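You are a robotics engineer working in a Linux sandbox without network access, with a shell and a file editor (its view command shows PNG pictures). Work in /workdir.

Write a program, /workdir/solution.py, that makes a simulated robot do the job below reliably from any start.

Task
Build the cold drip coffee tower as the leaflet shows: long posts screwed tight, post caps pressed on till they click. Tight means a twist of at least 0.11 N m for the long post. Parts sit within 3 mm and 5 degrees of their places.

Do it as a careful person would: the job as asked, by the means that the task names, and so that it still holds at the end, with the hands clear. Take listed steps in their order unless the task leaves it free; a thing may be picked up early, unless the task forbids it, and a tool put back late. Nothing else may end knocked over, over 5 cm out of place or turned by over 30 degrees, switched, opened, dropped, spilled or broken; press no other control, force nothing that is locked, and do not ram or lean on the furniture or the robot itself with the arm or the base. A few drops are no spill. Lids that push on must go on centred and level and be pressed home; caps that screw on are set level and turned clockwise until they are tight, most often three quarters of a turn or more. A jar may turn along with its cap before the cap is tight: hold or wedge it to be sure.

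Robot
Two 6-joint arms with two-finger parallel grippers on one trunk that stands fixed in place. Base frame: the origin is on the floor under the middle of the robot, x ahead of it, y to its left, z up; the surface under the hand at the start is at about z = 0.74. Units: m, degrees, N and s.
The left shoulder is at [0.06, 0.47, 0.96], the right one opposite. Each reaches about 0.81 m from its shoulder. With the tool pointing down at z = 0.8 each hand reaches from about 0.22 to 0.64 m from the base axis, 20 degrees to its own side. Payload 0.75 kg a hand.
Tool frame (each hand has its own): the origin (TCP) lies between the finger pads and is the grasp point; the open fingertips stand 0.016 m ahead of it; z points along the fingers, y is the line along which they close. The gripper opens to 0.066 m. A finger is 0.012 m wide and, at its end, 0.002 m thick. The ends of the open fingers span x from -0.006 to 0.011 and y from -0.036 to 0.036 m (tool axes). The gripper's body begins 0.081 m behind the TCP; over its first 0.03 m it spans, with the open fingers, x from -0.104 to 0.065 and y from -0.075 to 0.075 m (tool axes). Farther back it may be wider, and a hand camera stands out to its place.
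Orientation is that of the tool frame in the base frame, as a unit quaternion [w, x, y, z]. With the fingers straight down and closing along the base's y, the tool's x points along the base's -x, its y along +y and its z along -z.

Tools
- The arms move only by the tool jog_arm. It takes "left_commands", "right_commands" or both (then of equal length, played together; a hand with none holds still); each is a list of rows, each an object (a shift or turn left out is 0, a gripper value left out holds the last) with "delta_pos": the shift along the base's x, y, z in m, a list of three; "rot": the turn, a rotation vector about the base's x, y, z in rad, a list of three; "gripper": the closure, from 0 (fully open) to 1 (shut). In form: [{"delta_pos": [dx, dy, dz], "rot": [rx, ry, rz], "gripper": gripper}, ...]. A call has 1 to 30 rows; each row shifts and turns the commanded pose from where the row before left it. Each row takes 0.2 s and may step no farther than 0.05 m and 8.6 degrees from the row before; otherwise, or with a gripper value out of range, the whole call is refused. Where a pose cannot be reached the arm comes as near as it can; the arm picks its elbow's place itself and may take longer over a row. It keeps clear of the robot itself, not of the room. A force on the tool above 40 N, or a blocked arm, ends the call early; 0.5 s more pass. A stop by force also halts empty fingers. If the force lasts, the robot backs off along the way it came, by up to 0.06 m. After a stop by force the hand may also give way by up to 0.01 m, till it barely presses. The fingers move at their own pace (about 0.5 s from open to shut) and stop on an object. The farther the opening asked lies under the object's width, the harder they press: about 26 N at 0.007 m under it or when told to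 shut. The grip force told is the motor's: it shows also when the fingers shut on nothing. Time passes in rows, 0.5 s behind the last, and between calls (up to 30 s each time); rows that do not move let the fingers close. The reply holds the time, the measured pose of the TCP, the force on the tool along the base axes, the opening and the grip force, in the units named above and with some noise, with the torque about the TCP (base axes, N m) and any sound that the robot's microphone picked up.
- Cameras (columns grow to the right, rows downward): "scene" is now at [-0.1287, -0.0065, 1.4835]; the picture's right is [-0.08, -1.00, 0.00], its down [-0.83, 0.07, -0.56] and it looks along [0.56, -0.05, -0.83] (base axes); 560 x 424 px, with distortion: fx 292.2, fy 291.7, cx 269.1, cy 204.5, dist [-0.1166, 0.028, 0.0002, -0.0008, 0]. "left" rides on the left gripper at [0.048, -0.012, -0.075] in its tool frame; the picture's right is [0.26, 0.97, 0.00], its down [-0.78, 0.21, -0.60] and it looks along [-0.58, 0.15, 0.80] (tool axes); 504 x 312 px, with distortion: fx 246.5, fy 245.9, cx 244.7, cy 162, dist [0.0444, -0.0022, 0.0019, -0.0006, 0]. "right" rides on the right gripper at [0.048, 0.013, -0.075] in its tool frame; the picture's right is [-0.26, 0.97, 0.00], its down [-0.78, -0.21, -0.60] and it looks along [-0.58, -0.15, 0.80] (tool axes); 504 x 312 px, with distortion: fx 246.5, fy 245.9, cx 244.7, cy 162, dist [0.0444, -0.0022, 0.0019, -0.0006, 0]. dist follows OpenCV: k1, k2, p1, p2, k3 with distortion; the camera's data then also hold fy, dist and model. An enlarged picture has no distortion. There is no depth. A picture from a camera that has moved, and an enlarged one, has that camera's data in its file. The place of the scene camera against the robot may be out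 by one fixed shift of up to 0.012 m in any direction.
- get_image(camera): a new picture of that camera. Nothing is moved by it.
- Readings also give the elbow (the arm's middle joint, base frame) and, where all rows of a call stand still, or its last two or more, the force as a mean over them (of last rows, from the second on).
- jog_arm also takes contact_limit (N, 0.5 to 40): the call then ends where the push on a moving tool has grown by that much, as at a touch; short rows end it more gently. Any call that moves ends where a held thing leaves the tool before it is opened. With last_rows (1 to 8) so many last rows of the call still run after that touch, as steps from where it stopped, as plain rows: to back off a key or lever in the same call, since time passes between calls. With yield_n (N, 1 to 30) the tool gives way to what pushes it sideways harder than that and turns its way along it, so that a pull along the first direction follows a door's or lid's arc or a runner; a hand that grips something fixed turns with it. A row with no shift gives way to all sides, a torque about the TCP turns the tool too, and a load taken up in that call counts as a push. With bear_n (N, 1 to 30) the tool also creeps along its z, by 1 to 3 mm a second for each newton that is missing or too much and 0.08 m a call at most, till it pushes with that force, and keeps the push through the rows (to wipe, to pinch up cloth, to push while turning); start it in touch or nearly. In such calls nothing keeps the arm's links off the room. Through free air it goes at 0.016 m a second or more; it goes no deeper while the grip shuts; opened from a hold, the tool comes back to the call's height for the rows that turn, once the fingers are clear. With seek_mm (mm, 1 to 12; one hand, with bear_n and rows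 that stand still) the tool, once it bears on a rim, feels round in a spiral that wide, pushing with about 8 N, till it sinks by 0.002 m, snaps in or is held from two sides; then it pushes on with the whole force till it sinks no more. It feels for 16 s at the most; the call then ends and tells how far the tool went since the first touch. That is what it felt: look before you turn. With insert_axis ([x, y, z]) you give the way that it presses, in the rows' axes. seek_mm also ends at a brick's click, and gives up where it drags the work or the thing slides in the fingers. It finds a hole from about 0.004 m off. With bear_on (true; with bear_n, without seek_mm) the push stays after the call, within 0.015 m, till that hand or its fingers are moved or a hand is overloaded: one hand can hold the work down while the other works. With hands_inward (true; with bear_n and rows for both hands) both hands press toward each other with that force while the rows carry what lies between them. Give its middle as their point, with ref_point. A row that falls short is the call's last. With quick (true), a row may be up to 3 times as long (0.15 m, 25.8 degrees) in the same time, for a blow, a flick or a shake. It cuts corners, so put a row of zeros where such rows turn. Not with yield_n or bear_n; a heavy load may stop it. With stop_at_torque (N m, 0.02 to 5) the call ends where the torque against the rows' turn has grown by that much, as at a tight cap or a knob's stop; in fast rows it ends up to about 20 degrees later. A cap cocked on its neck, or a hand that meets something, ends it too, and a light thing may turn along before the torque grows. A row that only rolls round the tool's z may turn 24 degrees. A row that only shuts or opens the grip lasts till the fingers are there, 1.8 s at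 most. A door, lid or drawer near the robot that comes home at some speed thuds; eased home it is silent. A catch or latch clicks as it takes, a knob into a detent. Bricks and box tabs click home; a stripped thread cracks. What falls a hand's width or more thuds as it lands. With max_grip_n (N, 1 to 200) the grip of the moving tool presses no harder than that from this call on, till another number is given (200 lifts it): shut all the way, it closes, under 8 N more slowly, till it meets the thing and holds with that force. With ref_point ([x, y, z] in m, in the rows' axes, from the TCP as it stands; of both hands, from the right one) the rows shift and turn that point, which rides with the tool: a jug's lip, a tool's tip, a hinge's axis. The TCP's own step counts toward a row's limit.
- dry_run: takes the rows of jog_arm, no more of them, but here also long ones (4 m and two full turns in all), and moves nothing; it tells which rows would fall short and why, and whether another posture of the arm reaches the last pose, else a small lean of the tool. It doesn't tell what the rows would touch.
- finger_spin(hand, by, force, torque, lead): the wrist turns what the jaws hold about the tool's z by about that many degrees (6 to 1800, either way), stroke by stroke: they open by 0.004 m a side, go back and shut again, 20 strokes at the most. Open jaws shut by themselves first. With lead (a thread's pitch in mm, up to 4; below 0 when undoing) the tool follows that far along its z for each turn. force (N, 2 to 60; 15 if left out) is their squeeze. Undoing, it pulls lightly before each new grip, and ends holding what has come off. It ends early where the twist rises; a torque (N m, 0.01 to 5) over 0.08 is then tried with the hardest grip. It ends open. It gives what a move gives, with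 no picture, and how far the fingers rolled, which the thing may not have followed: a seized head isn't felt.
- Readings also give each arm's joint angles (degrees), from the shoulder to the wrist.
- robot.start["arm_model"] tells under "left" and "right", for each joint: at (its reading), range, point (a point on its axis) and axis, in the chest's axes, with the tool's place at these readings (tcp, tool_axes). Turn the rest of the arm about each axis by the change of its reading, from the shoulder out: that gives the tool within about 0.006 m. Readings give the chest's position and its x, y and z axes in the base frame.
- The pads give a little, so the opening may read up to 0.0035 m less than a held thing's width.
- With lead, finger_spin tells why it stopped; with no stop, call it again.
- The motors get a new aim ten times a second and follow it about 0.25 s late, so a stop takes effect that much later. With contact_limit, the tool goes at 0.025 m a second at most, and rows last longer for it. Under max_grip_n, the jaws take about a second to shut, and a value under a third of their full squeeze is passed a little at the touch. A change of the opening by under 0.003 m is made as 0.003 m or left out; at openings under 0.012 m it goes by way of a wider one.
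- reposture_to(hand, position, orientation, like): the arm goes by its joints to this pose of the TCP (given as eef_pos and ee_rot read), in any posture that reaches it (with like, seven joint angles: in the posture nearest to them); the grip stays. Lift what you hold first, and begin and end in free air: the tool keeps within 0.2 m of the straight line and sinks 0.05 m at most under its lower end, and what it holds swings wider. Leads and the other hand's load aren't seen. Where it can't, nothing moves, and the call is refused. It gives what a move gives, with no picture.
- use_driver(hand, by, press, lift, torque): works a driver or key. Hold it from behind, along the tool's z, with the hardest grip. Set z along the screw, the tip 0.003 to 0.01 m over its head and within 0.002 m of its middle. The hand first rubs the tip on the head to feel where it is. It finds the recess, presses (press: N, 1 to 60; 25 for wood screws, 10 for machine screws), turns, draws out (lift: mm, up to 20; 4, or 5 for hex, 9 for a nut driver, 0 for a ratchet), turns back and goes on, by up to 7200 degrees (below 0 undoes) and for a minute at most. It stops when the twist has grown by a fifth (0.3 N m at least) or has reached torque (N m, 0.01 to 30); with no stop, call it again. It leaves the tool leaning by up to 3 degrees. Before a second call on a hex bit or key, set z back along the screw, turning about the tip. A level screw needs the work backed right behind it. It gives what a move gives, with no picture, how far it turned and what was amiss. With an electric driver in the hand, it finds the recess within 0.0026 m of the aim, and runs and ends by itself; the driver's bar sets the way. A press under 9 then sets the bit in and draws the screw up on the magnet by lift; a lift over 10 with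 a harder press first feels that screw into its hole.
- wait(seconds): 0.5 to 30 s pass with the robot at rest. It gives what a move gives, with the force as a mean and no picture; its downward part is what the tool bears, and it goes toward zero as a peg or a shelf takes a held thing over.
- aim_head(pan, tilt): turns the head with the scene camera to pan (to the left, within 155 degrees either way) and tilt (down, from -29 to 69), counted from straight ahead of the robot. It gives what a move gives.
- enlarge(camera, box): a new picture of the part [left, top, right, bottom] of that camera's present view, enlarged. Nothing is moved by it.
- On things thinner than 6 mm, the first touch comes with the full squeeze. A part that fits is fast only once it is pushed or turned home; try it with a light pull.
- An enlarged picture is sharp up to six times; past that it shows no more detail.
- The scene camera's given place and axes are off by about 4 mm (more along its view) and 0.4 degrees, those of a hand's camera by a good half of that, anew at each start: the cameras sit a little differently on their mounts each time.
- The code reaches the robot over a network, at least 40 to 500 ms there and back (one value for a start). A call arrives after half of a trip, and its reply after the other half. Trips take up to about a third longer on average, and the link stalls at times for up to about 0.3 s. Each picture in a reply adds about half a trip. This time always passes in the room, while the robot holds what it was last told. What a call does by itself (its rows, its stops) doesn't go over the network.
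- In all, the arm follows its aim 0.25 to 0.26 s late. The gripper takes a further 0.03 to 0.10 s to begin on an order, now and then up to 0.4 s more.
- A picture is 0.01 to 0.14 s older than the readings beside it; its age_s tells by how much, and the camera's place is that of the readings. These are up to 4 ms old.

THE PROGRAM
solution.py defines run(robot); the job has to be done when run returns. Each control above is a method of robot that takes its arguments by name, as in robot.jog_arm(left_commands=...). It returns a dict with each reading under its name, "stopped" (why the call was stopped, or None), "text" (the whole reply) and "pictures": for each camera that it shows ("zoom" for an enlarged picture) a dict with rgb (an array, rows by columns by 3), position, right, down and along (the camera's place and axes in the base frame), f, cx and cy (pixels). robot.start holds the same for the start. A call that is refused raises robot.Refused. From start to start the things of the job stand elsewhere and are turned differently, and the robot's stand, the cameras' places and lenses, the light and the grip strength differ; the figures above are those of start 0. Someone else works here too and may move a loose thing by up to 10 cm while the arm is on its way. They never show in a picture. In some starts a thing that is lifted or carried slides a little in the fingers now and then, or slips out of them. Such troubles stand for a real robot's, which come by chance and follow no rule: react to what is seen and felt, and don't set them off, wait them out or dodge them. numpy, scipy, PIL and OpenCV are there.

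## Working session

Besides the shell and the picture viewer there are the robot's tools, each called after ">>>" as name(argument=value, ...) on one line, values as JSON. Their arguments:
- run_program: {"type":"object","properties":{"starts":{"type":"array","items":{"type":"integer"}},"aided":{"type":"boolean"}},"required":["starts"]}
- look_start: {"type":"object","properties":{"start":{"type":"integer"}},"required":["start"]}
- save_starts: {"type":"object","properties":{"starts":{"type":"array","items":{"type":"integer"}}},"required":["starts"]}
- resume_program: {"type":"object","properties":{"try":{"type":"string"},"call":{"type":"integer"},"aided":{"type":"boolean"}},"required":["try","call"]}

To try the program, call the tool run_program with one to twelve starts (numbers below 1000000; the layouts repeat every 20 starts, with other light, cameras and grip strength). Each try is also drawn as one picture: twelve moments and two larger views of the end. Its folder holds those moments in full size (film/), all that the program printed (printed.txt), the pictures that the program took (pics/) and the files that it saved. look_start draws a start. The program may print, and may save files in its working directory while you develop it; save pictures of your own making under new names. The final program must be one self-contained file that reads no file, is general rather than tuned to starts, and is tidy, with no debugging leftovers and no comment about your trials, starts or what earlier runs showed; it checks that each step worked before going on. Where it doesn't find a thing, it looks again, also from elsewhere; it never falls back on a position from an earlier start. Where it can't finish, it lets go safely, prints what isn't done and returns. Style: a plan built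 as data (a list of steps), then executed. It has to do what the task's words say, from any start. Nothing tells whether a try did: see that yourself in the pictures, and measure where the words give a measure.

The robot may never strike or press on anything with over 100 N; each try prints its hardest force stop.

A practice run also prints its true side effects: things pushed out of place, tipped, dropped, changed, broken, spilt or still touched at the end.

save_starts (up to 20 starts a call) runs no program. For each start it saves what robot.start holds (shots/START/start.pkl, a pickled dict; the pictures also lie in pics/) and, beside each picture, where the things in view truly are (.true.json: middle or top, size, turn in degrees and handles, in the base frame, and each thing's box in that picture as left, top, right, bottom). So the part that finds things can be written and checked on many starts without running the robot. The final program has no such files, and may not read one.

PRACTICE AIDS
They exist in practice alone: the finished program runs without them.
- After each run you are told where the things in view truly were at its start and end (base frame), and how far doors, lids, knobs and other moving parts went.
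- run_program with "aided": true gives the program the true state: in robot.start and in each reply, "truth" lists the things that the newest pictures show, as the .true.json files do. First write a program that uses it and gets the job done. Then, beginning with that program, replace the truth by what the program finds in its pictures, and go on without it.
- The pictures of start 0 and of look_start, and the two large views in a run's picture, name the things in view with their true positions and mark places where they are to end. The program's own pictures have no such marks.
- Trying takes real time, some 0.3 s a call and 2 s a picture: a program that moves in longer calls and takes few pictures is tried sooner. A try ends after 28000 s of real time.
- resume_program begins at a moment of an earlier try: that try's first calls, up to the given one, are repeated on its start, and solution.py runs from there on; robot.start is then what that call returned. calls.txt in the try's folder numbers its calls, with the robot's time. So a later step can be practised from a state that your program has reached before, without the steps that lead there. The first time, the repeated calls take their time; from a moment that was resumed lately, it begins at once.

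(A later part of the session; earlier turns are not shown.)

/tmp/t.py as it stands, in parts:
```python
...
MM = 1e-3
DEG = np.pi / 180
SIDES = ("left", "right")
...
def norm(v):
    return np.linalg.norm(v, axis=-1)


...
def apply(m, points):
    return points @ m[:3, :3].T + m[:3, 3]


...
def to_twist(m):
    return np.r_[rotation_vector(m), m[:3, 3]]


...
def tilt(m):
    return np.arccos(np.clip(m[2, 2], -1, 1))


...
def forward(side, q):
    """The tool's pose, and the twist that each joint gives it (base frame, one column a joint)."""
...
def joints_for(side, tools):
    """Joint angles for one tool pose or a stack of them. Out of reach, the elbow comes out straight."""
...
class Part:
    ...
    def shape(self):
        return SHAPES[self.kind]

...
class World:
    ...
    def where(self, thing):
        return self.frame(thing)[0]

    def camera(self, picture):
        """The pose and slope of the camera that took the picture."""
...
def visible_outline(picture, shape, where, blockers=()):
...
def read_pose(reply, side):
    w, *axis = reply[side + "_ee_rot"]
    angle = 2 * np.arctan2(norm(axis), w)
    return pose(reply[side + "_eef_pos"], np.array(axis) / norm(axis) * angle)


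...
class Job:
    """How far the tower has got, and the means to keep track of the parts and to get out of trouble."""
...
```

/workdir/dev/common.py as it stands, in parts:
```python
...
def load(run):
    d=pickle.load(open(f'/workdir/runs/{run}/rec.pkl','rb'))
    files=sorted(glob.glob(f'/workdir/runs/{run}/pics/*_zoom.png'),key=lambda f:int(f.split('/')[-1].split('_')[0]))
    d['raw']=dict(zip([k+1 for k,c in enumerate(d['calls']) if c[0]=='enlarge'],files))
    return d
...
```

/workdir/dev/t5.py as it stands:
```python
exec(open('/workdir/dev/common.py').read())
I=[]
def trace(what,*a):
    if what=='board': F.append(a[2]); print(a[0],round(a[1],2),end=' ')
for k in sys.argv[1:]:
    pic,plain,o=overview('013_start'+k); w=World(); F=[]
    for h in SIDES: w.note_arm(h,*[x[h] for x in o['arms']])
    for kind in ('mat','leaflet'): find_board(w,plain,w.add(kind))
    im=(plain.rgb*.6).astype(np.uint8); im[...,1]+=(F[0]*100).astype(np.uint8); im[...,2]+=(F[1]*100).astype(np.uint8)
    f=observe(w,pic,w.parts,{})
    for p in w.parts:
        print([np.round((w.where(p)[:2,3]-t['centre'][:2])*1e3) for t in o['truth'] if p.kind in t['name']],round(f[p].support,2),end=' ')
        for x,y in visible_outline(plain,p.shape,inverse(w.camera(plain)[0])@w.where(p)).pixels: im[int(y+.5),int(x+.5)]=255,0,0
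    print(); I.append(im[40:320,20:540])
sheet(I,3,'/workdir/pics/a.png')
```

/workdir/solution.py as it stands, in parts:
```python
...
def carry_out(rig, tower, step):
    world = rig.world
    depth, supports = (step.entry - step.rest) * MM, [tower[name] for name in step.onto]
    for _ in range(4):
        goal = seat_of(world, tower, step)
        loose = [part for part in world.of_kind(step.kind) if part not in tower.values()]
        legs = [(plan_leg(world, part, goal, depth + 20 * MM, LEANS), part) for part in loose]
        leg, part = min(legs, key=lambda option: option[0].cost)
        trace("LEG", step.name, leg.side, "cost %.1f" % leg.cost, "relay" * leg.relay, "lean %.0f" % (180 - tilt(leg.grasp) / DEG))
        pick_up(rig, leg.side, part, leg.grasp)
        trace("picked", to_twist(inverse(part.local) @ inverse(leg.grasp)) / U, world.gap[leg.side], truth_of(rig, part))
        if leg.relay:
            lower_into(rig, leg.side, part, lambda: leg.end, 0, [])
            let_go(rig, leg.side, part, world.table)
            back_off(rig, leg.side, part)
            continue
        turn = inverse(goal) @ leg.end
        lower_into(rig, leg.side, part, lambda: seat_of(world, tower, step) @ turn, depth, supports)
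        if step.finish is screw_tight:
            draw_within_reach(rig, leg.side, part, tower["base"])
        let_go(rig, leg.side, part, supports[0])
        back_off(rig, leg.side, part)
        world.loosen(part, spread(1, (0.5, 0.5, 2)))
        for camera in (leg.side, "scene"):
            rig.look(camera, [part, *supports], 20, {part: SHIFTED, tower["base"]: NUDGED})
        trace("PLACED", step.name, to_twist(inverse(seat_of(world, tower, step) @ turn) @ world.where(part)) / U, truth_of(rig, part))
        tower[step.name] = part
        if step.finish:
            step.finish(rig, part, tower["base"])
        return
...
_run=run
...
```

```bash
cd /workdir; cat src/j_plan.py dev/devtools.py; cat dev/common.py dev/ov.py dev/t4.py
```

```text
# ---------------------------------------------------------------- the job

UPRIGHT_REACH = 0.578
ATTEMPTS = 6
ELBOW_ROOM = Shape(5, rings=[(0, 70, 5)], tubes=[(0, 0, 70, 0, 5)])


@dataclass(frozen=True)
class Seat:
    """The place of a part of this kind on the named parts of the tower.

    In millimetres from the foot of what carries it: entry is the height of its foot as it begins to go in,
    rest the height at which it comes to rest, home the height once it is made fast, x its place along the base.
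    """
    kind: str
    onto: tuple
    entry: float
    rest: float
    home: float = None
    x: float = 0

    def pose(self, poses, height):
        mouths = [apply(poses[name], np.array([self.x, 0, self.entry]) * MM) for name in self.onto]
        along = mouths[0] - mouths[-1] if len(mouths) > 1 else poses["base"][:3, 0]
        return pose(np.mean(mouths, axis=0) - UP * (self.entry - height) * MM, UP * np.arctan2(along[1], along[0]))


SEATS = {
    "first long post": Seat("long post", ("base",), 34, 24.5, home=20, x=POST_X),
    "second long post": Seat("long post", ("base",), 34, 24.5, home=20, x=-POST_X),
    "carafe": Seat("carafe", ("base",), 20, 15),
    "lower shelf": Seat("shelf", ("first long post", "second long post"), 117, 90),
    "filter cup": Seat("filter cup", ("lower shelf",), 12, -8),
    "stem filter": Seat("stem filter", ("filter cup",), 56, 4.5),
    "first short post": Seat("short post", ("first long post",), 117, 102),
    "second short post": Seat("short post", ("second long post",), 117, 102),
    "upper shelf": Seat("shelf", ("first short post", "second short post"), 92, 70),
    "first cap": Seat("cap", ("first short post",), 92, 85, home=82),
    "second cap": Seat("cap", ("second short post",), 92, 85, home=82),
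    "water cup": Seat("water cup", ("upper shelf",), 12, -8),
    "lid": Seat("lid", ("water cup",), 72, 63),
}


class Job:
    """How far the tower has got, and the means to keep track of the parts and to get out of trouble."""

    def __init__(self, robot):
        self.rig = Rig(robot)
        self.world = self.rig.world
        self.boards = [self.world.add("mat"), self.world.add("leaflet")]
        self.base = self.world.add("base")
        self.kit = [self.world.add(seat.kind) for seat in SEATS.values()]
        self.tower, self.done, self.shunned, self.clicks_before = {"base": self.base}, [], [], {}
        self.calibrated = self.fresh = False

    def loose(self, kind=None):
        return [part for part in self.kit if part.known and part not in self.tower.values() and kind in (None, part.kind)]

    def poses(self):
        """The pose of each part of the finished tower."""
        poses = {"base": self.world.where(self.base)}
        for name, seat in SEATS.items():
            poses[name] = self.world.where(self.tower[name]) if name in self.tower else seat.pose(poses, seat.rest)
        return poses

    def open_seats(self, part):
        """The poses in the tower into which a lost part may have dropped."""
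        poses = self.poses()
        return [poses[name] for name, seat in SEATS.items() if seat.kind == part.kind and name not in self.tower
                and all(support in self.tower for support in seat.onto)]

    def survey(self, needed=None):
        """Brings the places of all parts up to date, unless nothing has been touched since the last time."""
        if not self.fresh:
            self.empty_hands()
            self.look_over()
        if not self.base.found:
            raise Setback("the base is not in sight")
        lost = [part for part in self.kit if not part.found]
        if not self.calibrated:
            for side in SIDES:
                calibrate(self.rig, side, self.base)
            sweep(self.rig, lost, self.open_seats)
            for post in self.loose("long post") + self.loose("short post"):
                self.world.restart(self.world.add("peg"), self.world.where(post), spread(0, 0))
            self.calibrated = True
        if needed and not self.loose(needed):
            sweep(self.rig, [part for part in lost if part.kind == needed][:1], self.open_seats)
            if not self.loose(needed):
                raise Setback(f"no {needed} is in sight")
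        self.fresh = True

    def look_over(self):
        """Checks every part in a picture from the head, and searches it for those that are not where they were."""
        rig, world = self.rig, self.world
        for side in SIDES:
            rig.park(side)
        world.loosen(world.table, spread(0, (0.4, 0.4, 0)))
        if not all(board.found for board in self.boards):
            plain = rig.take("scene")
            for board in self.boards:
                if not board.found:
                    find_board(world, plain, board)
        if not self.boards[0].found:
            raise Setback("the mat is not in sight")
        area = apply(world.where(self.boards[0]), MAT_AREA)
        picture = rig.overview(area)
        fit = observe(world, picture, [board for board in self.boards if board.found]).get(self.boards[1])
        if fit and fit.support < 0.3:
            find_board(world, rig.take("scene"), self.boards[1])
        parts = sorted([self.base] + self.kit, key=lambda part: -part.shape.size)
        for part in parts:
            fit = observe(world, picture, [part]).get(part) if part.known else None
            if fit and not fit.good and (fit.bad or part.carrier is world.table):
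                trace("DOUBT", part.kind, fit.support, fit.count)
                if part.carrier is world.table or self.take_out(part):
                    part.found = find(world, picture, part, area) or not fit.bad
            elif not part.found:
                find(world, picture, part, area, hints=self.open_seats(part))
        for part, fallen in product(parts, (False, True)):
            if not part.found:
                find(world, picture, part, area, fallen)
        trace("look", rig, picture, [])
        trace("SURVEY", self)

    def take_out(self, part):
        """Strikes a part that is no longer in its place from the tower, with the steps that put it there."""
        for name in [name for name, placed in self.tower.items() if placed is part]:
            del self.tower[name]
            self.done = [step for step in self.done if step.name != name]
        self.world.hand_over(part, self.world.table)
        return True

    def in_the_way(self, shape, where):
        """The loose parts that a thing of this shape would meet at this pose or on its way down to it."""
        return [part for part in self.loose() if any(
            shape.distance(apply(inverse(shifted(where, UP * rise)) @ self.world.where(part), part.shape.skin())).min() < 4 * MM
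            for rise in (0, 0.015, 0.03))]

    def future(self, part):
        """The last seat for a part of this kind, and the (shape, pose) of what is yet to be built before it."""
        poses, names = self.poses(), [name for name in SEATS if name not in self.tower]
        last = max(k for k, name in enumerate(names) if SEATS[name].kind == part.kind)
        return names[last], [(SHAPES[SEATS[name].kind], poses[name]) for name in names[:last]]

    def leg_for(self, part, name, later=None):
        rise = (SEATS[name].entry - SEATS[name].rest + 20) * MM
        return plan_leg(self.world, part, self.poses()[name], rise, self.shunned, later)

    def leg_aside(self, part, keep_clear=()):
        name, later = self.future(part)
        return self.leg_for(part, name, later + list(keep_clear))

    def boxed_in(self, part):
        """Whether the tower will stand in the hand's way by the time that this part is needed."""
        where, obstacles = self.world.where(part), Obstacles(self.world, self.loose(), self.future(part)[1])
        return (norm((where - self.world.where(self.base))[:2, 3]) < 0.2 and tilt(where) < 0.3 and
                not any(best_stance(obstacles, side, part.shape, where, grasp, LIFT)[0] < 7
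                        for side, grasp in grips_for(part.shape) if grasp[2, 2] < -0.7))

    def next_leg(self, name):
        """The next carry towards filling this seat. It may first have to put another part aside."""
        kind, goal = SEATS[name].kind, self.poses()[name]
        blocking = self.in_the_way(SHAPES[kind], goal)
        wanted = [part for part in blocking if part.kind == kind] or self.loose(kind)
        for part in self.loose():
            if part.kind != kind and (part in blocking or self.boxed_in(part)) and (leg := self.leg_aside(part)):
                return leg
        legs = list(filter(None, [self.leg_for(part, name) for part in wanted]))
        if legs:
            return min(legs, key=lambda leg: leg.cost)
        place = self.world.where(wanted[0])[:3, 3]
        for part in sorted(self.loose(), key=lambda part: norm(self.world.where(part)[:3, 3] - place))[1:3]:
            if leg := self.leg_aside(part, [(ELBOW_ROOM, pose(place))]):
                return leg
        raise Setback(f"there is no way to carry the {kind}")

    def take_up(self, leg):
        """Picks up the part for this carry, and sets it down again if the carry ends on the mat."""
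        trace("LEG", self, leg)
        self.fresh = False
        self.shunned.append(leg)
        pick_up(self.rig, leg.side, leg.part, leg.grasp)
        trace("picked", to_twist(inverse(leg.part.local) @ inverse(leg.grasp)) / U, self.world.gap[leg.side], truth_of(self.rig, leg.part))
        if leg.relay:
            set_down(self.rig, leg.side, leg.part, leg.end)
            self.shunned.pop()

    def seated(self, name, part, height):
        """If the part sits in this seat as closely as the task asks, it is entered in the tower."""
        seat, world = SEATS[name], self.world
        wanted, support = seat.pose(self.poses(), height), self.tower[seat.onto[0]]
        off = inverse(wanted) @ world.where(part)
        turn = np.arctan2(off[1, 0], off[0, 0])
        askew = part.shape.slab and abs(np.sin(turn)) > 0.07
        trace("SEATED?", name, off[:3, 3] / MM, round(tilt(off) / DEG, 1), truth_of(self.rig, part))
        if askew or norm(off[:2, 3]) > 3 * MM or abs(off[2, 3]) > 3 * MM or tilt(off) > 5 * DEG:
            return False
        world.hand_over(part, support)
        world.tie(part, support, inverse(world.where(support)) @ wanted @ about(2, turn),
                  spread((0.7, 0.7, 90), (0.5, 0.5, 1.5)))
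        self.tower[name] = part
        return True

    def empty_hands(self):
        for side in SIDES:
            if part := self.world.held_by(side):
                leg = self.leg_aside(part)
                if leg is None:
                    raise Setback(f"there is no room to put the {part.kind} down")
                set_down(self.rig, side, part, leg.end)

    def recover(self):
        """After a setback: lets go of what is not carried, and draws the hands back from where they were."""
        rig, world = self.rig, self.world
        self.fresh = False
        for side in SIDES:
            relax(rig, side)
            part = world.held_by(side)
            if part and not holds(rig, side, part):
                world.hand_over(part, world.table)
                part.found, part = False, None
            if part is None:
                rig.set_fingers(side, min(max(world.gap[side] + 14 * MM, 0.03), FULL_OPENING))
            hand = world.where(side)
            if Obstacles(world).room_for(hand[None], hand_points(world.gap[side]))[0] < 0.035:
                with suppress(Setback):
                    away = UP * LIFT if part else -hand[:3, 2] * 0.07
                    rig.slide(side, forward(side, within_reach(side, shifted(hand, away)))[0], step=5 * MM)


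def bring_near(job, name, limit=UPRIGHT_REACH + 10 * MM):
    """Draws the base along until a hand that points straight down can reach the place of this long post."""
    world = job.world
    for _ in range(6):
        job.survey()
        stud = world.where(job.base) @ pose(np.array([SEATS[name].x, 0, 21]) * MM)
        side = nearest_arm(stud[:3, 3])
        way = (SHOULDER[side] - stud[:3, 3]) * [1, 1, 0]
        if norm(way) < limit:
            return
        shift = way * (1 - UPRIGHT_REACH / norm(way))
        swept = [(job.base.shape, shifted(world.where(job.base), shift * share)) for share in (0.5, 1, 1.3)]
        legs = filter(None, (job.leg_aside(part, swept) for thing in swept for part in job.in_the_way(*thing)))
        if leg := next(legs, None):
            job.take_up(leg)
            continue
        handle = job.tower.get(name, job.base)
        piece = (SHAPES["peg"], stud) if handle is job.base else (handle.shape, shifted(stud, -UP * 0.035))
        job.fresh = False
        drag(job.rig, side, job.base, handle, grasp_among(world, side, handle, *piece, LEANS[2:5]), shift)
    raise Setback("the base does not come within reach")


def put_on(job, name):
    """Fetches a part and lowers it into its seat."""
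    rig, seat = job.rig, SEATS[name]
    for _ in range(7):
        job.survey(seat.kind)
        if any(support not in job.tower for support in seat.onto):
            raise Setback("the tower has lost a part")
        if any(job.seated(name, part, seat.rest) for part in job.loose(seat.kind)):
            return
        leg = job.next_leg(name)
        job.clicks_before[name] = rig.clicks
        job.take_up(leg)
        if not leg.relay:
            break
    else:
        raise Setback(f"the {seat.kind} does not get to where it can be used")
    part, supports = leg.part, [job.base] + [job.tower[support] for support in seat.onto if support != "base"]
    turn = inverse(job.poses()[name]) @ leg.end
    lower_into(rig, leg.side, part, lambda: job.poses()[name] @ turn, (seat.entry - seat.rest) * MM, supports)
    let_go(rig, leg.side, part, supports[-1])
    if rig.sees(leg.side, part, supports, both=True) is False or not job.seated(name, part, seat.rest):
        job.take_out(part)
        raise Setback(f"the {seat.kind} does not sit in its place")


def screw_tight(job, name):
    post = job.tower[name]
    place = job.world.where(post)[:3, 3]
    if norm((place - SHOULDER[nearest_arm(place)])[:2]) > UPRIGHT_REACH + 19 * MM:
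        bring_near(job, name)
    job.fresh = False
    screw_in(job.rig, post, job.base)
    if not job.seated(name, post, SEATS[name].home):
        raise Setback("the post is stiff, but not down on the base")


def press_home(job, name):
    cap = job.tower[name]
    job.fresh = False
    side = press_on(job.rig, cap, range(4, 37, 4))
    job.rig.sees(side, cap, [job.base, cap.carrier], both=True)
    if not job.seated(name, cap, SEATS[name].home) or job.rig.clicks == job.clicks_before.get(name):
        raise Setback("the cap has not clicked home")


def inspect(job, _):
    """With the hands clear, checks that every part is still in its place."""
    job.fresh = False
    job.survey()
    if len(job.tower) <= len(SEATS):
        raise Setback("the tower has lost a part")


class Step(NamedTuple):
    action: Callable
    name: str

    def __str__(self):
        return f"{self.action.__name__.replace('_', ' ')}: {self.name}"


PLAN = [
    Step(bring_near, "first long post"),
    Step(put_on, "first long post"),
    Step(screw_tight, "first long post"),
    Step(bring_near, "second long post"),
    Step(put_on, "second long post"),
    Step(screw_tight, "second long post"),
    Step(put_on, "carafe"),
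    Step(put_on, "lower shelf"),
    Step(put_on, "filter cup"),
    Step(put_on, "stem filter"),
    Step(put_on, "first short post"),
    Step(put_on, "second short post"),
    Step(put_on, "upper shelf"),
    Step(put_on, "first cap"),
    Step(press_home, "first cap"),
    Step(put_on, "second cap"),
    Step(press_home, "second cap"),
    Step(put_on, "water cup"),
    Step(put_on, "lid"),
    Step(inspect, "tower"),
]


def run(robot):
    job, setbacks = Job(robot), Counter()
    while to_do := [step for step in PLAN if step not in job.done]:
        step = to_do[0]
        trace("STEP", job, step)
        try:
            if setbacks[step]:
                job.survey()
            if step == next(step for step in PLAN if step not in job.done):
                step.action(job, step.name)
                job.done.append(step)
        except Setback as setback:
            print(f"{step}: {setback}")
            trace("SETBACK", step, setback)
            setbacks[step] += 1
            job.recover()
            if setbacks[step] == ATTEMPTS:
                break
    for wind_up in (job.empty_hands, *[partial(job.rig.park, side) for side in SIDES]):
        with suppress(Setback):
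            wind_up()
    print("Not done: " + "; ".join(map(str, to_do)) if to_do else "The tower is built.")

# ======== dev only
import pickle, time, threading, os, sys, traceback
np.set_printoptions(precision=2,suppress=True,linewidth=220)
KIND={'drip tower base':'base','small carafe':'carafe','tower shelf':'shelf','wooden lid':'lid','post cap':'cap','grey drying mat':'mat','coffee tower leaflet':'leaflet'}
U=np.repeat([DEG,MM],3)
_L=[]; _REC=[]; _N=[0]; VERBOSE=globals().get('VERBOSE',1)
os.makedirs('ov',exist_ok=True)
_LOG=open('log.txt','w',buffering=1)
def log(*a): print('[%d %.0f]'%(len(_CALLS),_T[0]),*a,file=_LOG)
_CALLS=[]; _T=[0]
def trace(what,*a):
    if what=='fit': _L.append(a[1:])
    elif what=='look':
        rig,pic,subj=a; w=rig.world
        im=pic.rgb.copy()
        for part,fit,bl,mv in _L:
            for x,y in visible_outline(pic,part.shape,fit.where,bl).pixels: cv2.circle(im,(int(x*16),int(y*16)),10,(0,255,0) if fit.good else (255,0,0),-1,cv2.LINE_AA,4)
        cv2.imwrite('ov/%03d.jpg'%len(_CALLS),im[:,:,::-1],[cv2.IMWRITE_JPEG_QUALITY,88])
        log('look',pic.camera,int(pic.focal),' '.join('%s%s%s:%.2f/%d/%.1f'%('MOVED ' if mv else '' if f.good else '!','*' if p in subj else '',p.kind.replace(' ','')[:6],f.support,f.count,f.surprise) for p,f,bl,mv in _L))
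        _REC.append(dict(call=len(_CALLS),camera=pic.camera,given=pic.given,focal=pic.focal,centre=pic.centre,joints=dict(w.joints),reading=dict(w.reading),gap=dict(w.gap),cam=w.camera(pic)[0],
            parts=[(p.kind,w.where(p),p.carrier if p.carrier in SIDES else None) for p in w.parts],fits=[(w.parts.index(p) if p in w.parts else -1,f.where,f.support,f.count,f.good) for p,f,bl,mv in _L]))
        _L.clear()
    elif what=='follow':
        rig,side,path=a; r=rig.world.reading[side]; q=joints_for(side,r); want=forward(side,path[-1])[0]
        log('  move',side,len(path),'q',np.round(q/DEG).astype(int),'dq',(q-path[-1])/DEG,'dp',np.round((r-want)[:3,3]/MM,1),'w',''.join('-0+'[int(v)+1] for v in rig.ways[side]),'F',np.round(rig.reply[side+'_wrist_force']).astype(int),rig.reply['stopped'] or '')
    else: log(what,*a)
class Spy:
    def __init__(s,r): s._r=r; s.start=r.start; s.Refused=r.Refused; s.truth=r.start.get('truth')
    def __getattr__(s,n):
        f=getattr(s._r,n)
        def g(**k):
            r=f(**k); _T[0]=r.get('time_s',_T[0])
            if r.get('truth'): s.truth=r['truth']
            _CALLS.append((n,k,{a:b for a,b in r.items() if a!='pictures'}))
            if n not in('jog_arm','enlarge','get_image') or r.get('stopped') or 'sound' in r['text'] or len(k)>1 and n=='jog_arm': log('CALL',n,{a:b for a,b in k.items() if 'commands' not in a},' | '.join(l for l in r['text'].split('\n') if not l.startswith(('left_','right_','chest','head pan','time_s','truth'))))
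            return r
        return g
def true_pose(t):
    return pose(np.array(t['centre'])-[0,0,t['size'][2]/2],[0,0,t['yaw']*DEG])
def seed_from_truth(rig):
    w=rig.world; rig.robot.enlarge(camera='scene',box=[0,0,560,424])
    for t in rig.robot.truth:
        k=KIND.get(t['name'],t['name']); m=true_pose(t)
        if k=='mat': m[2,3]=TABLE_TOP; w.add(k,m,spread(.1,1))
        elif k=='leaflet': w.add(k,pose([t['centre'][0]-.05,t['centre'][1],.873])@about(2,t['yaw']*DEG)@about(0,70*DEG),spread(.1,1))
        elif k=='shelf': w.add(k,m,spread((6,6,2),(2,2,3)))
        elif k in SHAPES: m[2,3]=MAT_TOP; w.add(k,m,spread((.1,.1,2),(2,2,.2)))
    for p in w.of_kind('long post')+w.of_kind('short post'): w.add('peg',p.local.copy(),spread(0,0))
    log('seeded',len(w.parts))
def truth_of(rig,part):
    c=apply(rig.world.where(part),part.shape.middle)
    ts=[t for t in (rig.robot.truth or []) if KIND.get(t['name'],t['name'])==part.kind]
    if not ts: return None
    t=min(ts,key=lambda t:norm(c-t['centre'])); return '%s true %s tilt %s yaw %s est-true %s tilt %.1f'%(part.kind,t['centre'],t['tilt'],t['yaw'],np.round((c-t['centre'])/MM,1),tilt(rig.world.where(part))/DEG)
def calib(w):
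    for h in SIDES: log(h,w.state[w.arm_error[h]]/DEG,'cam',w.state[w.camera_error[h]]/U,'+-',np.sqrt(np.diag(w.cov))[w.camera_error[h]]/U)
    log('scene',w.state[w.camera_error['scene']]/U,'table',to_twist(w.table.local)/U)
_run=run
def run(robot):
    def dump(): pickle.dump(dict(calls=_CALLS,rec=_REC),open('rec.pkl','wb'))
    def bark():
        print('WATCHDOG',flush=True)
        for f in sys._current_frames().values(): traceback.print_stack(f,file=sys.stdout)
        sys.stdout.flush(); dump(); os._exit(3)
    cv2.setNumThreads(1)
    t=threading.Timer(int(globals().get('DOG',2400)),bark); t.daemon=True; t.start(); t0=time.time()
    try: _run(Spy(robot))
    except Exception: traceback.print_exc(file=_LOG); print(traceback.format_exc()[-600:])
    finally: t.cancel(); dump(); log('end real %.0f cpu %.0f'%(time.time()-t0,time.process_time()))
import sys,pickle,time,glob,json; sys.path.insert(0,'/workdir/dev')
from sheet import sheet
for _f in sorted(glob.glob('/workdir/src/[a-y]_*.py')): exec(compile(open(_f).read(),_f,'exec'))
from scipy.spatial.transform import Rotation as Ro
np.set_printoptions(precision=2,suppress=True,linewidth=220)
KIND={'drip tower base':'base','small carafe':'carafe','tower shelf':'shelf','wooden lid':'lid','post cap':'cap','grey drying mat':'mat','coffee tower leaflet':'leaflet'}
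def rpose(r,h):
    w,x,y,z=r[h+'_ee_rot']; m=pose(r[h+'_eef_pos']); m[:3,:3]=Ro.from_quat([x,y,z,w]).as_matrix(); return m
def rj(r,h): return np.radians(np.array(r[h+'_joint angles'])[[0,1,3,4,5,6]])*([-1,1,1,-1,1,-1] if h=='left' else 1)
L=[]
def trace(what,*a):
    if what=="fit": L.append(a[1:])
def draw(pic,L):
    im=pic.rgb.copy(); im[pic.covered>0]//=2
    for part,fit,ok in L:
        for x,y in visible_outline(pic,part.shape,fit.where)[0]: cv2.circle(im,(int(x*16),int(y*16)),12,(0,255,0) if ok else (255,0,0),-1,cv2.LINE_AA,4)
    return im
U=np.repeat([DEG,MM],3)
def load(run):
    d=pickle.load(open(f'/workdir/runs/{run}/rec.pkl','rb'))
    files=sorted(glob.glob(f'/workdir/runs/{run}/pics/*_zoom.png'),key=lambda f:int(f.split('/')[-1].split('_')[0]))
    d['raw']=dict(zip([k+1 for k,c in enumerate(d['calls']) if c[0]=='enlarge'],files))
    return d
def picture_of(d,r): return Picture(r['camera'],cv2.imread(d['raw'][r['call']])[:,:,::-1].copy(),r['given'],r['focal'],r['centre'])
def world_from(r):
    w=World()
    for h in SIDES: w.note_arm(h,r['reading'][h],r['joints'][h],r['gap'][h])
    for k,W,c in r['parts']:
        p=w.add(k); w.restart(p,W,spread(.1,.1))
        if c: w.hand_over(p,c)
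    return w
def overview(run):
    d=pickle.load(open(f'/workdir/runs/{run}/overview.pkl','rb'))
    return Picture('scene',np.load(f'/workdir/runs/{run}/overview.npy').astype(np.float32),*d['over']),Picture('scene',*d['plain']),d
import sys,cv2,pickle; sys.path.insert(0,'/workdir/dev')
from sheet import sheet
import glob
run=sys.argv[1]; I=[];T=[]
calls=pickle.load(open(f'/workdir/runs/{run}/rec.pkl','rb'))['calls']
files=sorted(glob.glob(f'/workdir/runs/{run}/pics/*_zoom.png'),key=lambda f:int(f.split('/')[-1].split('_')[0]))
raw=dict(zip([k+1 for k,c in enumerate(calls) if c[0]=='enlarge'],files))
for a in sys.argv[2:]:
    f=raw[int(a[1:])] if a[0]=='r' else f'/workdir/runs/{run}/ov/{int(a):03d}.jpg'
    I.append(cv2.imread(f)[:,:,::-1]); T.append(a)
sheet(I,3 if len(I)!=4 else 2,'/workdir/pics/a.png',T)
exec(open('/workdir/dev/common.py').read())
cv2.setNumThreads(1)
STOCK=["base","shelf","shelf","carafe","water cup","filter cup","lid","long post","long post","short post","short post","stem filter","cap","cap"]
T=[]
def trace(what,*a):
    if what=='tint': T.append(a)
    if what=='board': print(a[0],round(a[1],2),end=' ')
tints={}
if 'notint' in sys.argv:
    for k in STOCK: SHAPES[k].tint=(0,0,0)
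    TINT_TOLERANCE=TINT_TOLERANCE*0+9
for k in [a for a in sys.argv[1:] if a.isdigit()]:
    pic,plain,o=overview('013_start'+k); w=World(); t0=time.time()
    for h in SIDES: w.note_arm(h,*[x[h] for x in o['arms']])
    for kind in ('mat','leaflet'): find_board(w,plain,w.add(kind))
    if not w.of_kind('mat'): print(k,'NO MAT'); continue
    f=observe(w,pic,w.parts,{}); sup=[(p.kind,round(x.support,2),x.count) for p,x in f.items()]
    area=apply(w.where(w.of_kind('mat')[0]),MAT_AREA)
    for kind in STOCK: find(w,pic,w.add(kind),area)
    for p in w.stock:
        if not p.found and p.kind in STOCK: find(w,pic,p,area,True)
    f=observe(w,pic,w.parts,{})
    out=[]
    for p in w.stock:
        if not p.found: out.append('LOST '+p.kind); continue
        W=w.where(p); c=apply(W,p.shape.middle); ts=[t for t in o['truth'] if KIND.get(t['name'],t['name'])==p.kind]
        if not ts: continue
        t=min(ts,key=lambda t:norm(c-t['centre'])); e=(c-t['centre'])/MM
        if p.kind=='mat': e0=e*[1,1,0]
        e=e-e0; x=f.get(p)
        out.append('%s%s %.0f,%.0f,%.0f t%.0f/%d s%.2f/%d'%('BAD ' if norm(e)>12 and p.kind!='leaflet' else '',p.kind.replace(' ','')[:6],*e,tilt(W)/DEG,t['tilt'],x.support if x else 0,x.count if x else 0))
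        if x and norm(e)<12 and p.kind in STOCK: tints.setdefault(p.kind,[]).append(tint_of(w,pic,p.shape,x.where))
    print(k,'%.0fs'%(time.time()-t0),np.round(e0),' | '.join(out if 'v' in sys.argv else [x for x in out if x[:3] in('BAD','LOS','mat','lea')]),flush=True)
    pickle.dump([(p.kind,w.where(p)) for p in w.parts],open(f'/workdir/dev/found{k}.pkl','wb'))
if 'notint' in sys.argv:
  for kk,v in tints.items(): v=np.array(v); print('%-12s'%kk,len(v),'mean',v.mean(0),'min',v.min(0),'max',v.max(0))
```

```bash
cd /workdir; cp dev/devtools.py dev/devtools_old.py; cat > dev/devtools.py <<'EOF'


# ======== dev only
import pickle, time, threading, os, sys, traceback, types
np.set_printoptions(precision=2,suppress=True,linewidth=220)
KIND={'drip tower base':'base','small carafe':'carafe','tower shelf':'shelf','wooden lid':'lid','post cap':'cap','grey drying mat':'mat','coffee tower leaflet':'leaflet'}
U=np.repeat([DEG,MM],3)
_L=[]; _REC=[]; _OFF=[0]
os.makedirs('ov',exist_ok=True); os.makedirs('ck',exist_ok=True)
_LOG=open('log.txt','w',buffering=1)
def _n(): return len(_CALLS)+_OFF[0]
def log(*a): print('[%d %.0f]'%(_n(),_T[0]),*a,file=_LOG)
_CALLS=[]; _T=[0]
class _P(pickle.Pickler):
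    def persistent_id(s,o):
        if isinstance(o,Spy): return 'robot'
        if isinstance(o,(type,types.FunctionType)) and _G.get(o.__name__) is o: return o.__name__
class _Q(pickle.Unpickler):
    def persistent_load(s,n): return s.robot if n=='robot' else _G[n]
def trace(what,*a):
    if what=='fit': _L.append(a[1:])
    elif what in('tint','board'): pass
    elif what=='look':
        rig,pic,subj=a; w=rig.world
        im=np.clip(pic.rgb,0,255).astype(np.uint8); big=im.shape[1]>600
        if big: cv2.imwrite('ov/%03d_raw.png'%_n(),im[:,:,::-1])
        last=list({id(x[0]):x for x in _L if x[0].found}.values()) if big or len(_L)>20 else list(_L)
        for part,fit,bl,mv in last:
            for x,y in visible_outline(pic,part.shape,fit.where,bl).pixels: cv2.circle(im,(int(x*16),int(y*16)),10,(0,255,0) if fit.good else (255,0,0),-1,cv2.LINE_AA,4)
        cv2.imwrite('ov/%03d.jpg'%_n(),im[:,:,::-1],[cv2.IMWRITE_JPEG_QUALITY,85])
        log('look',pic.camera,int(pic.focal),' '.join('%s%s%s:%.2f/%d/%.1f'%('MOVED ' if mv else '' if f.good else '!','*' if p in subj else '',p.kind.replace(' ','')[:6],f.support,f.count,f.surprise) for p,f,bl,mv in last))
        _REC.append(dict(call=_n(),camera=pic.camera,given=pic.given,focal=pic.focal,centre=pic.centre,joints=dict(w.joints),reading=dict(w.reading),gap=dict(w.gap),cam=w.camera(pic)[0],
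            parts=[(p.kind,w.where(p),p.carrier if p.carrier in SIDES else None) for p in w.parts],fits=[(w.parts.index(p) if p in w.parts else -1,f.where,f.support,f.count,f.good) for p,f,bl,mv in last]))
        _L.clear()
    elif what=='follow':
        rig,side,path=a; r=rig.world.reading[side]; q=joints_for(side,r); want=forward(side,path[-1])[0]
        log('  move',side,len(path),'q',np.round(q/DEG).astype(int),'dq',(q-path[-1])/DEG,'dp',np.round((r-want)[:3,3]/MM,1),'w',''.join('-0+'[int(v)+1] for v in rig.ways[side]),'F',np.round(rig.reply[side+'_wrist_force']).astype(int),rig.reply['stopped'] or '')
    elif what=='SURVEY':
        job=a[0]; w=job.world
        log('SURVEY lost',[p.kind for p in w.stock if not p.found],'tower',len(job.tower),' | '.join('%s %s'%(p.kind[:7],np.round(apply(w.where(p),p.shape.middle)/MM).astype(int))+(' t%d'%(tilt(w.where(p))/DEG) if tilt(w.where(p))>.06 else '') for p in [job.base]+job.kit if p.found and (p is job.base or p not in job.tower.values())))
    elif what=='LEG':
        job,leg=a; w=job.world; t=w.where(leg.part)@leg.grasp; e=leg.end@leg.grasp
        log('LEG',leg.part.kind,leg.side,'RELAY' if leg.relay else '','cost %.1f'%leg.cost,'grasp lean %.0f'%(np.arccos(-leg.grasp[2,2])/DEG),'from',np.round(w.where(leg.part)[:3,3]/MM),np.round(joints_for(leg.side,t)/DEG),'to',np.round(leg.end[:3,3]/MM),np.round(joints_for(leg.side,e)/DEG))
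    elif what=='STEP':
        job,step=a; log('STEP',step,'cpu %.0f'%time.process_time())
        with open('ck/%d.pkl'%_n(),'wb') as f:
            reply=job.rig.reply; job.rig.reply={k:v for k,v in reply.items() if k!='pictures'}
            lenses=job.rig.lenses; job.rig.lenses={c:{k:v for k,v in d.items() if k!='rgb'} for c,d in lenses.items()}
            _P(f).dump(job); job.rig.reply=reply; job.rig.lenses=lenses
        if str(step)==_G.get('STOP_AT'): raise SystemExit
    else: log(what,*a)
class Spy:
    def __init__(s,r): s._r=r; s.start=r.start; s.Refused=r.Refused; s.truth=r.start.get('truth')
    def __getattr__(s,n):
        f=getattr(s._r,n)
        def g(**k):
            r=f(**k); _T[0]=r.get('time_s',_T[0])
            if r.get('truth'): s.truth=r['truth']
            _CALLS.append((n,k,{a:b for a,b in r.items() if a!='pictures'}))
            if n not in('jog_arm','enlarge','get_image') or r.get('stopped') or 'sound' in r['text'] or 'click' in r['text'] or len(k)>1 and n=='jog_arm': log('CALL',n,{a:b for a,b in k.items() if 'commands' not in a},' | '.join(l for l in r['text'].split('\n') if not l.startswith(('left_','right_','chest','head pan','time_s','truth'))))
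            return r
        return g
def truth_of(rig,part):
    c=apply(rig.world.where(part),part.shape.middle)
    ts=[t for t in (rig.robot.truth or []) if KIND.get(t['name'],t['name'])==part.kind and 'centre' in t]
    if not ts: return None
    t=min(ts,key=lambda t:norm(c-t['centre'])); return '%s true %s tilt %s yaw %s est-true %s tilt %.1f'%(part.kind,t['centre'],t.get('tilt'),t.get('yaw'),np.round((c-t['centre'])/MM,1),tilt(rig.world.where(part))/DEG)
def calib(w):
    for h in SIDES: log(h,w.state[w.arm_error[h]]/DEG,'cam',w.state[w.camera_error[h]]/U,'+-',np.sqrt(np.diag(w.cov))[w.camera_error[h]]/U)
    log('scene',w.state[w.camera_error['scene']]/U,'table',to_twist(w.table.local)/U)
_G=globals(); _run=run; _init=Job.__init__
if _G.get('CKPT'):
    def _resume(job,robot):
        import io,base64,zlib
        q=_Q(io.BytesIO(zlib.decompress(base64.b64decode(CKPT)))); q.robot=robot; job.__dict__.update(q.load().__dict__); _OFF[0]=CKCALL
        log('resumed; pose differences',[np.round((read_pose(robot.start,h)-job.world.reading[h])[:3,3]/MM,1) for h in SIDES] if 'left_eef_pos' in robot.start else list(robot.start))
    Job.__init__=_resume
def run(robot):
    def dump(): pickle.dump(dict(calls=_CALLS,rec=_REC,off=_OFF[0]),open('rec.pkl','wb'))
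    def bark():
        print('WATCHDOG',flush=True)
        for f in sys._current_frames().values(): traceback.print_stack(f,file=sys.stdout)
        sys.stdout.flush(); dump(); os._exit(3)
    cv2.setNumThreads(1)
    t=threading.Timer(int(_G.get('DOG',6000)),bark); t.daemon=True; t.start(); t0=time.time()
    try: _run(Spy(robot))
    except SystemExit: pass
    except Exception: traceback.print_exc(file=_LOG); print(traceback.format_exc()[-600:])
    finally: t.cancel(); dump(); log('end real %.0f cpu %.0f'%(time.time()-t0,time.process_time()))
EOF
cat > dev/ck.py <<'EOF'
# usage: ck.py RUN CALL  -> dev/x_ck.py
import sys,base64,zlib
b=open(f'/workdir/runs/{sys.argv[1]}/ck/{sys.argv[2]}.pkl','rb').read()
open('/workdir/dev/x_ck.py','w').write('\nCKCALL=%s\nCKPT=%r\n'%(sys.argv[2],base64.b64encode(zlib.compress(b)).decode())+''.join(a+'\n' for a in sys.argv[3:]))
EOF
: > dev/x0.py
sed -i 's/,{})/)/g' dev/t4.py dev/t5.py
(python3 dev/t4.py 0 1 2 3 4 & python3 dev/t4.py 5 6 7 8 9; wait) 2>&1 | cut -c1-250; head -5 runs/012_*/calls.txt | cut -c1-200
```

```text
mat 0.59 leaflet 0.67 5 17s [-3.  2. -0.] mat 0,0,-5 t0/0 s0.95/115 | leafle -22,-1,-1 t62/0 s1.00/44
mat 0.26 leaflet 0.64 0 18s [ 8. -1. -0.] mat 0,0,-5 t0/0 s0.93/128 | leafle -22,-1,-0 t61/0 s1.00/48
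mat 0.23 leaflet 0.3 6 22s [  9. -10.  -0.] mat 0,0,-5 t0/0 s0.87/118 | leafle -21,4,-0 t62/0 s0.98/53
mat 0.52 leaflet 0.19 1 22s [  0. -24.  -0.] mat 0,0,-5 t0/0 s0.76/115 | leafle -10,10,-1 t61/0 s0.96/56 | BAD base -6,10,5 t0/0 s0.94/260 | BAD shelf -7,10,1 t0/0 s0.98/252 | BAD shelf -2,12,1 t0/0 s0.97/254 | BAD carafe -2,13,-0 t0/0 s0.84/141 | BA
mat 0.43 leaflet 0.63 7 16s [ 8.  6. -0.] mat 0,0,-5 t0/0 s0.93/111
mat 0.72 leaflet 0.7 2 26s [ 0.  9. -0.] mat 0,0,-5 t0/0 s0.95/125 | leafle -21,0,-1 t60/0 s1.00/49
mat 0.52 leaflet 0.58 8 17s [ 2.  0. -0.] mat 0,0,-5 t0/0 s0.90/121 | leafle -23,-0,-0 t61/0 s1.00/49
mat 0.3 leaflet 0.24 3 16s [11. -1. -0.] mat 0,0,-4 t0/0 s0.90/122 | leafle -22,2,-0 t61/0 s1.00/52
mat 0.41 leaflet 0.58 9 15s [ 9.  4. -0.] mat 0,0,-5 t0/0 s0.94/122 | leafle -12,1,-1 t63/0 s1.00/54
mat 0.62 leaflet 0.62 4 14s [13.  7. -0.] mat 0,0,-5 t0/0 s0.93/126 | leafle -23,0,-0 t61/0 s1.00/47
==> runs/012_start0/calls.txt <==
1 1.3 s aim_head
2 1.7 s enlarge
3 5.1 s jog_arm
4 9.5 s jog_arm
5 10.0 s enlarge

==> runs/012_start6/calls.txt <==
1 1.2 s aim_head
2 1.3 s enlarge
3 5.3 s jog_arm
4 8.4 s jog_arm
5 8.5 s enlarge

==> runs/012_start7/calls.txt <==
1 1.2 s aim_head
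2 1.3 s enlarge
3 4.9 s jog_arm
4 8.5 s jog_arm
5 8.6 s enlarge

==> runs/012_start8/calls.txt <==
1 1.2 s aim_head
2 1.2 s enlarge
3 4.3 s jog_arm
4 8.2 s jog_arm
5 8.3 s enlarge
```

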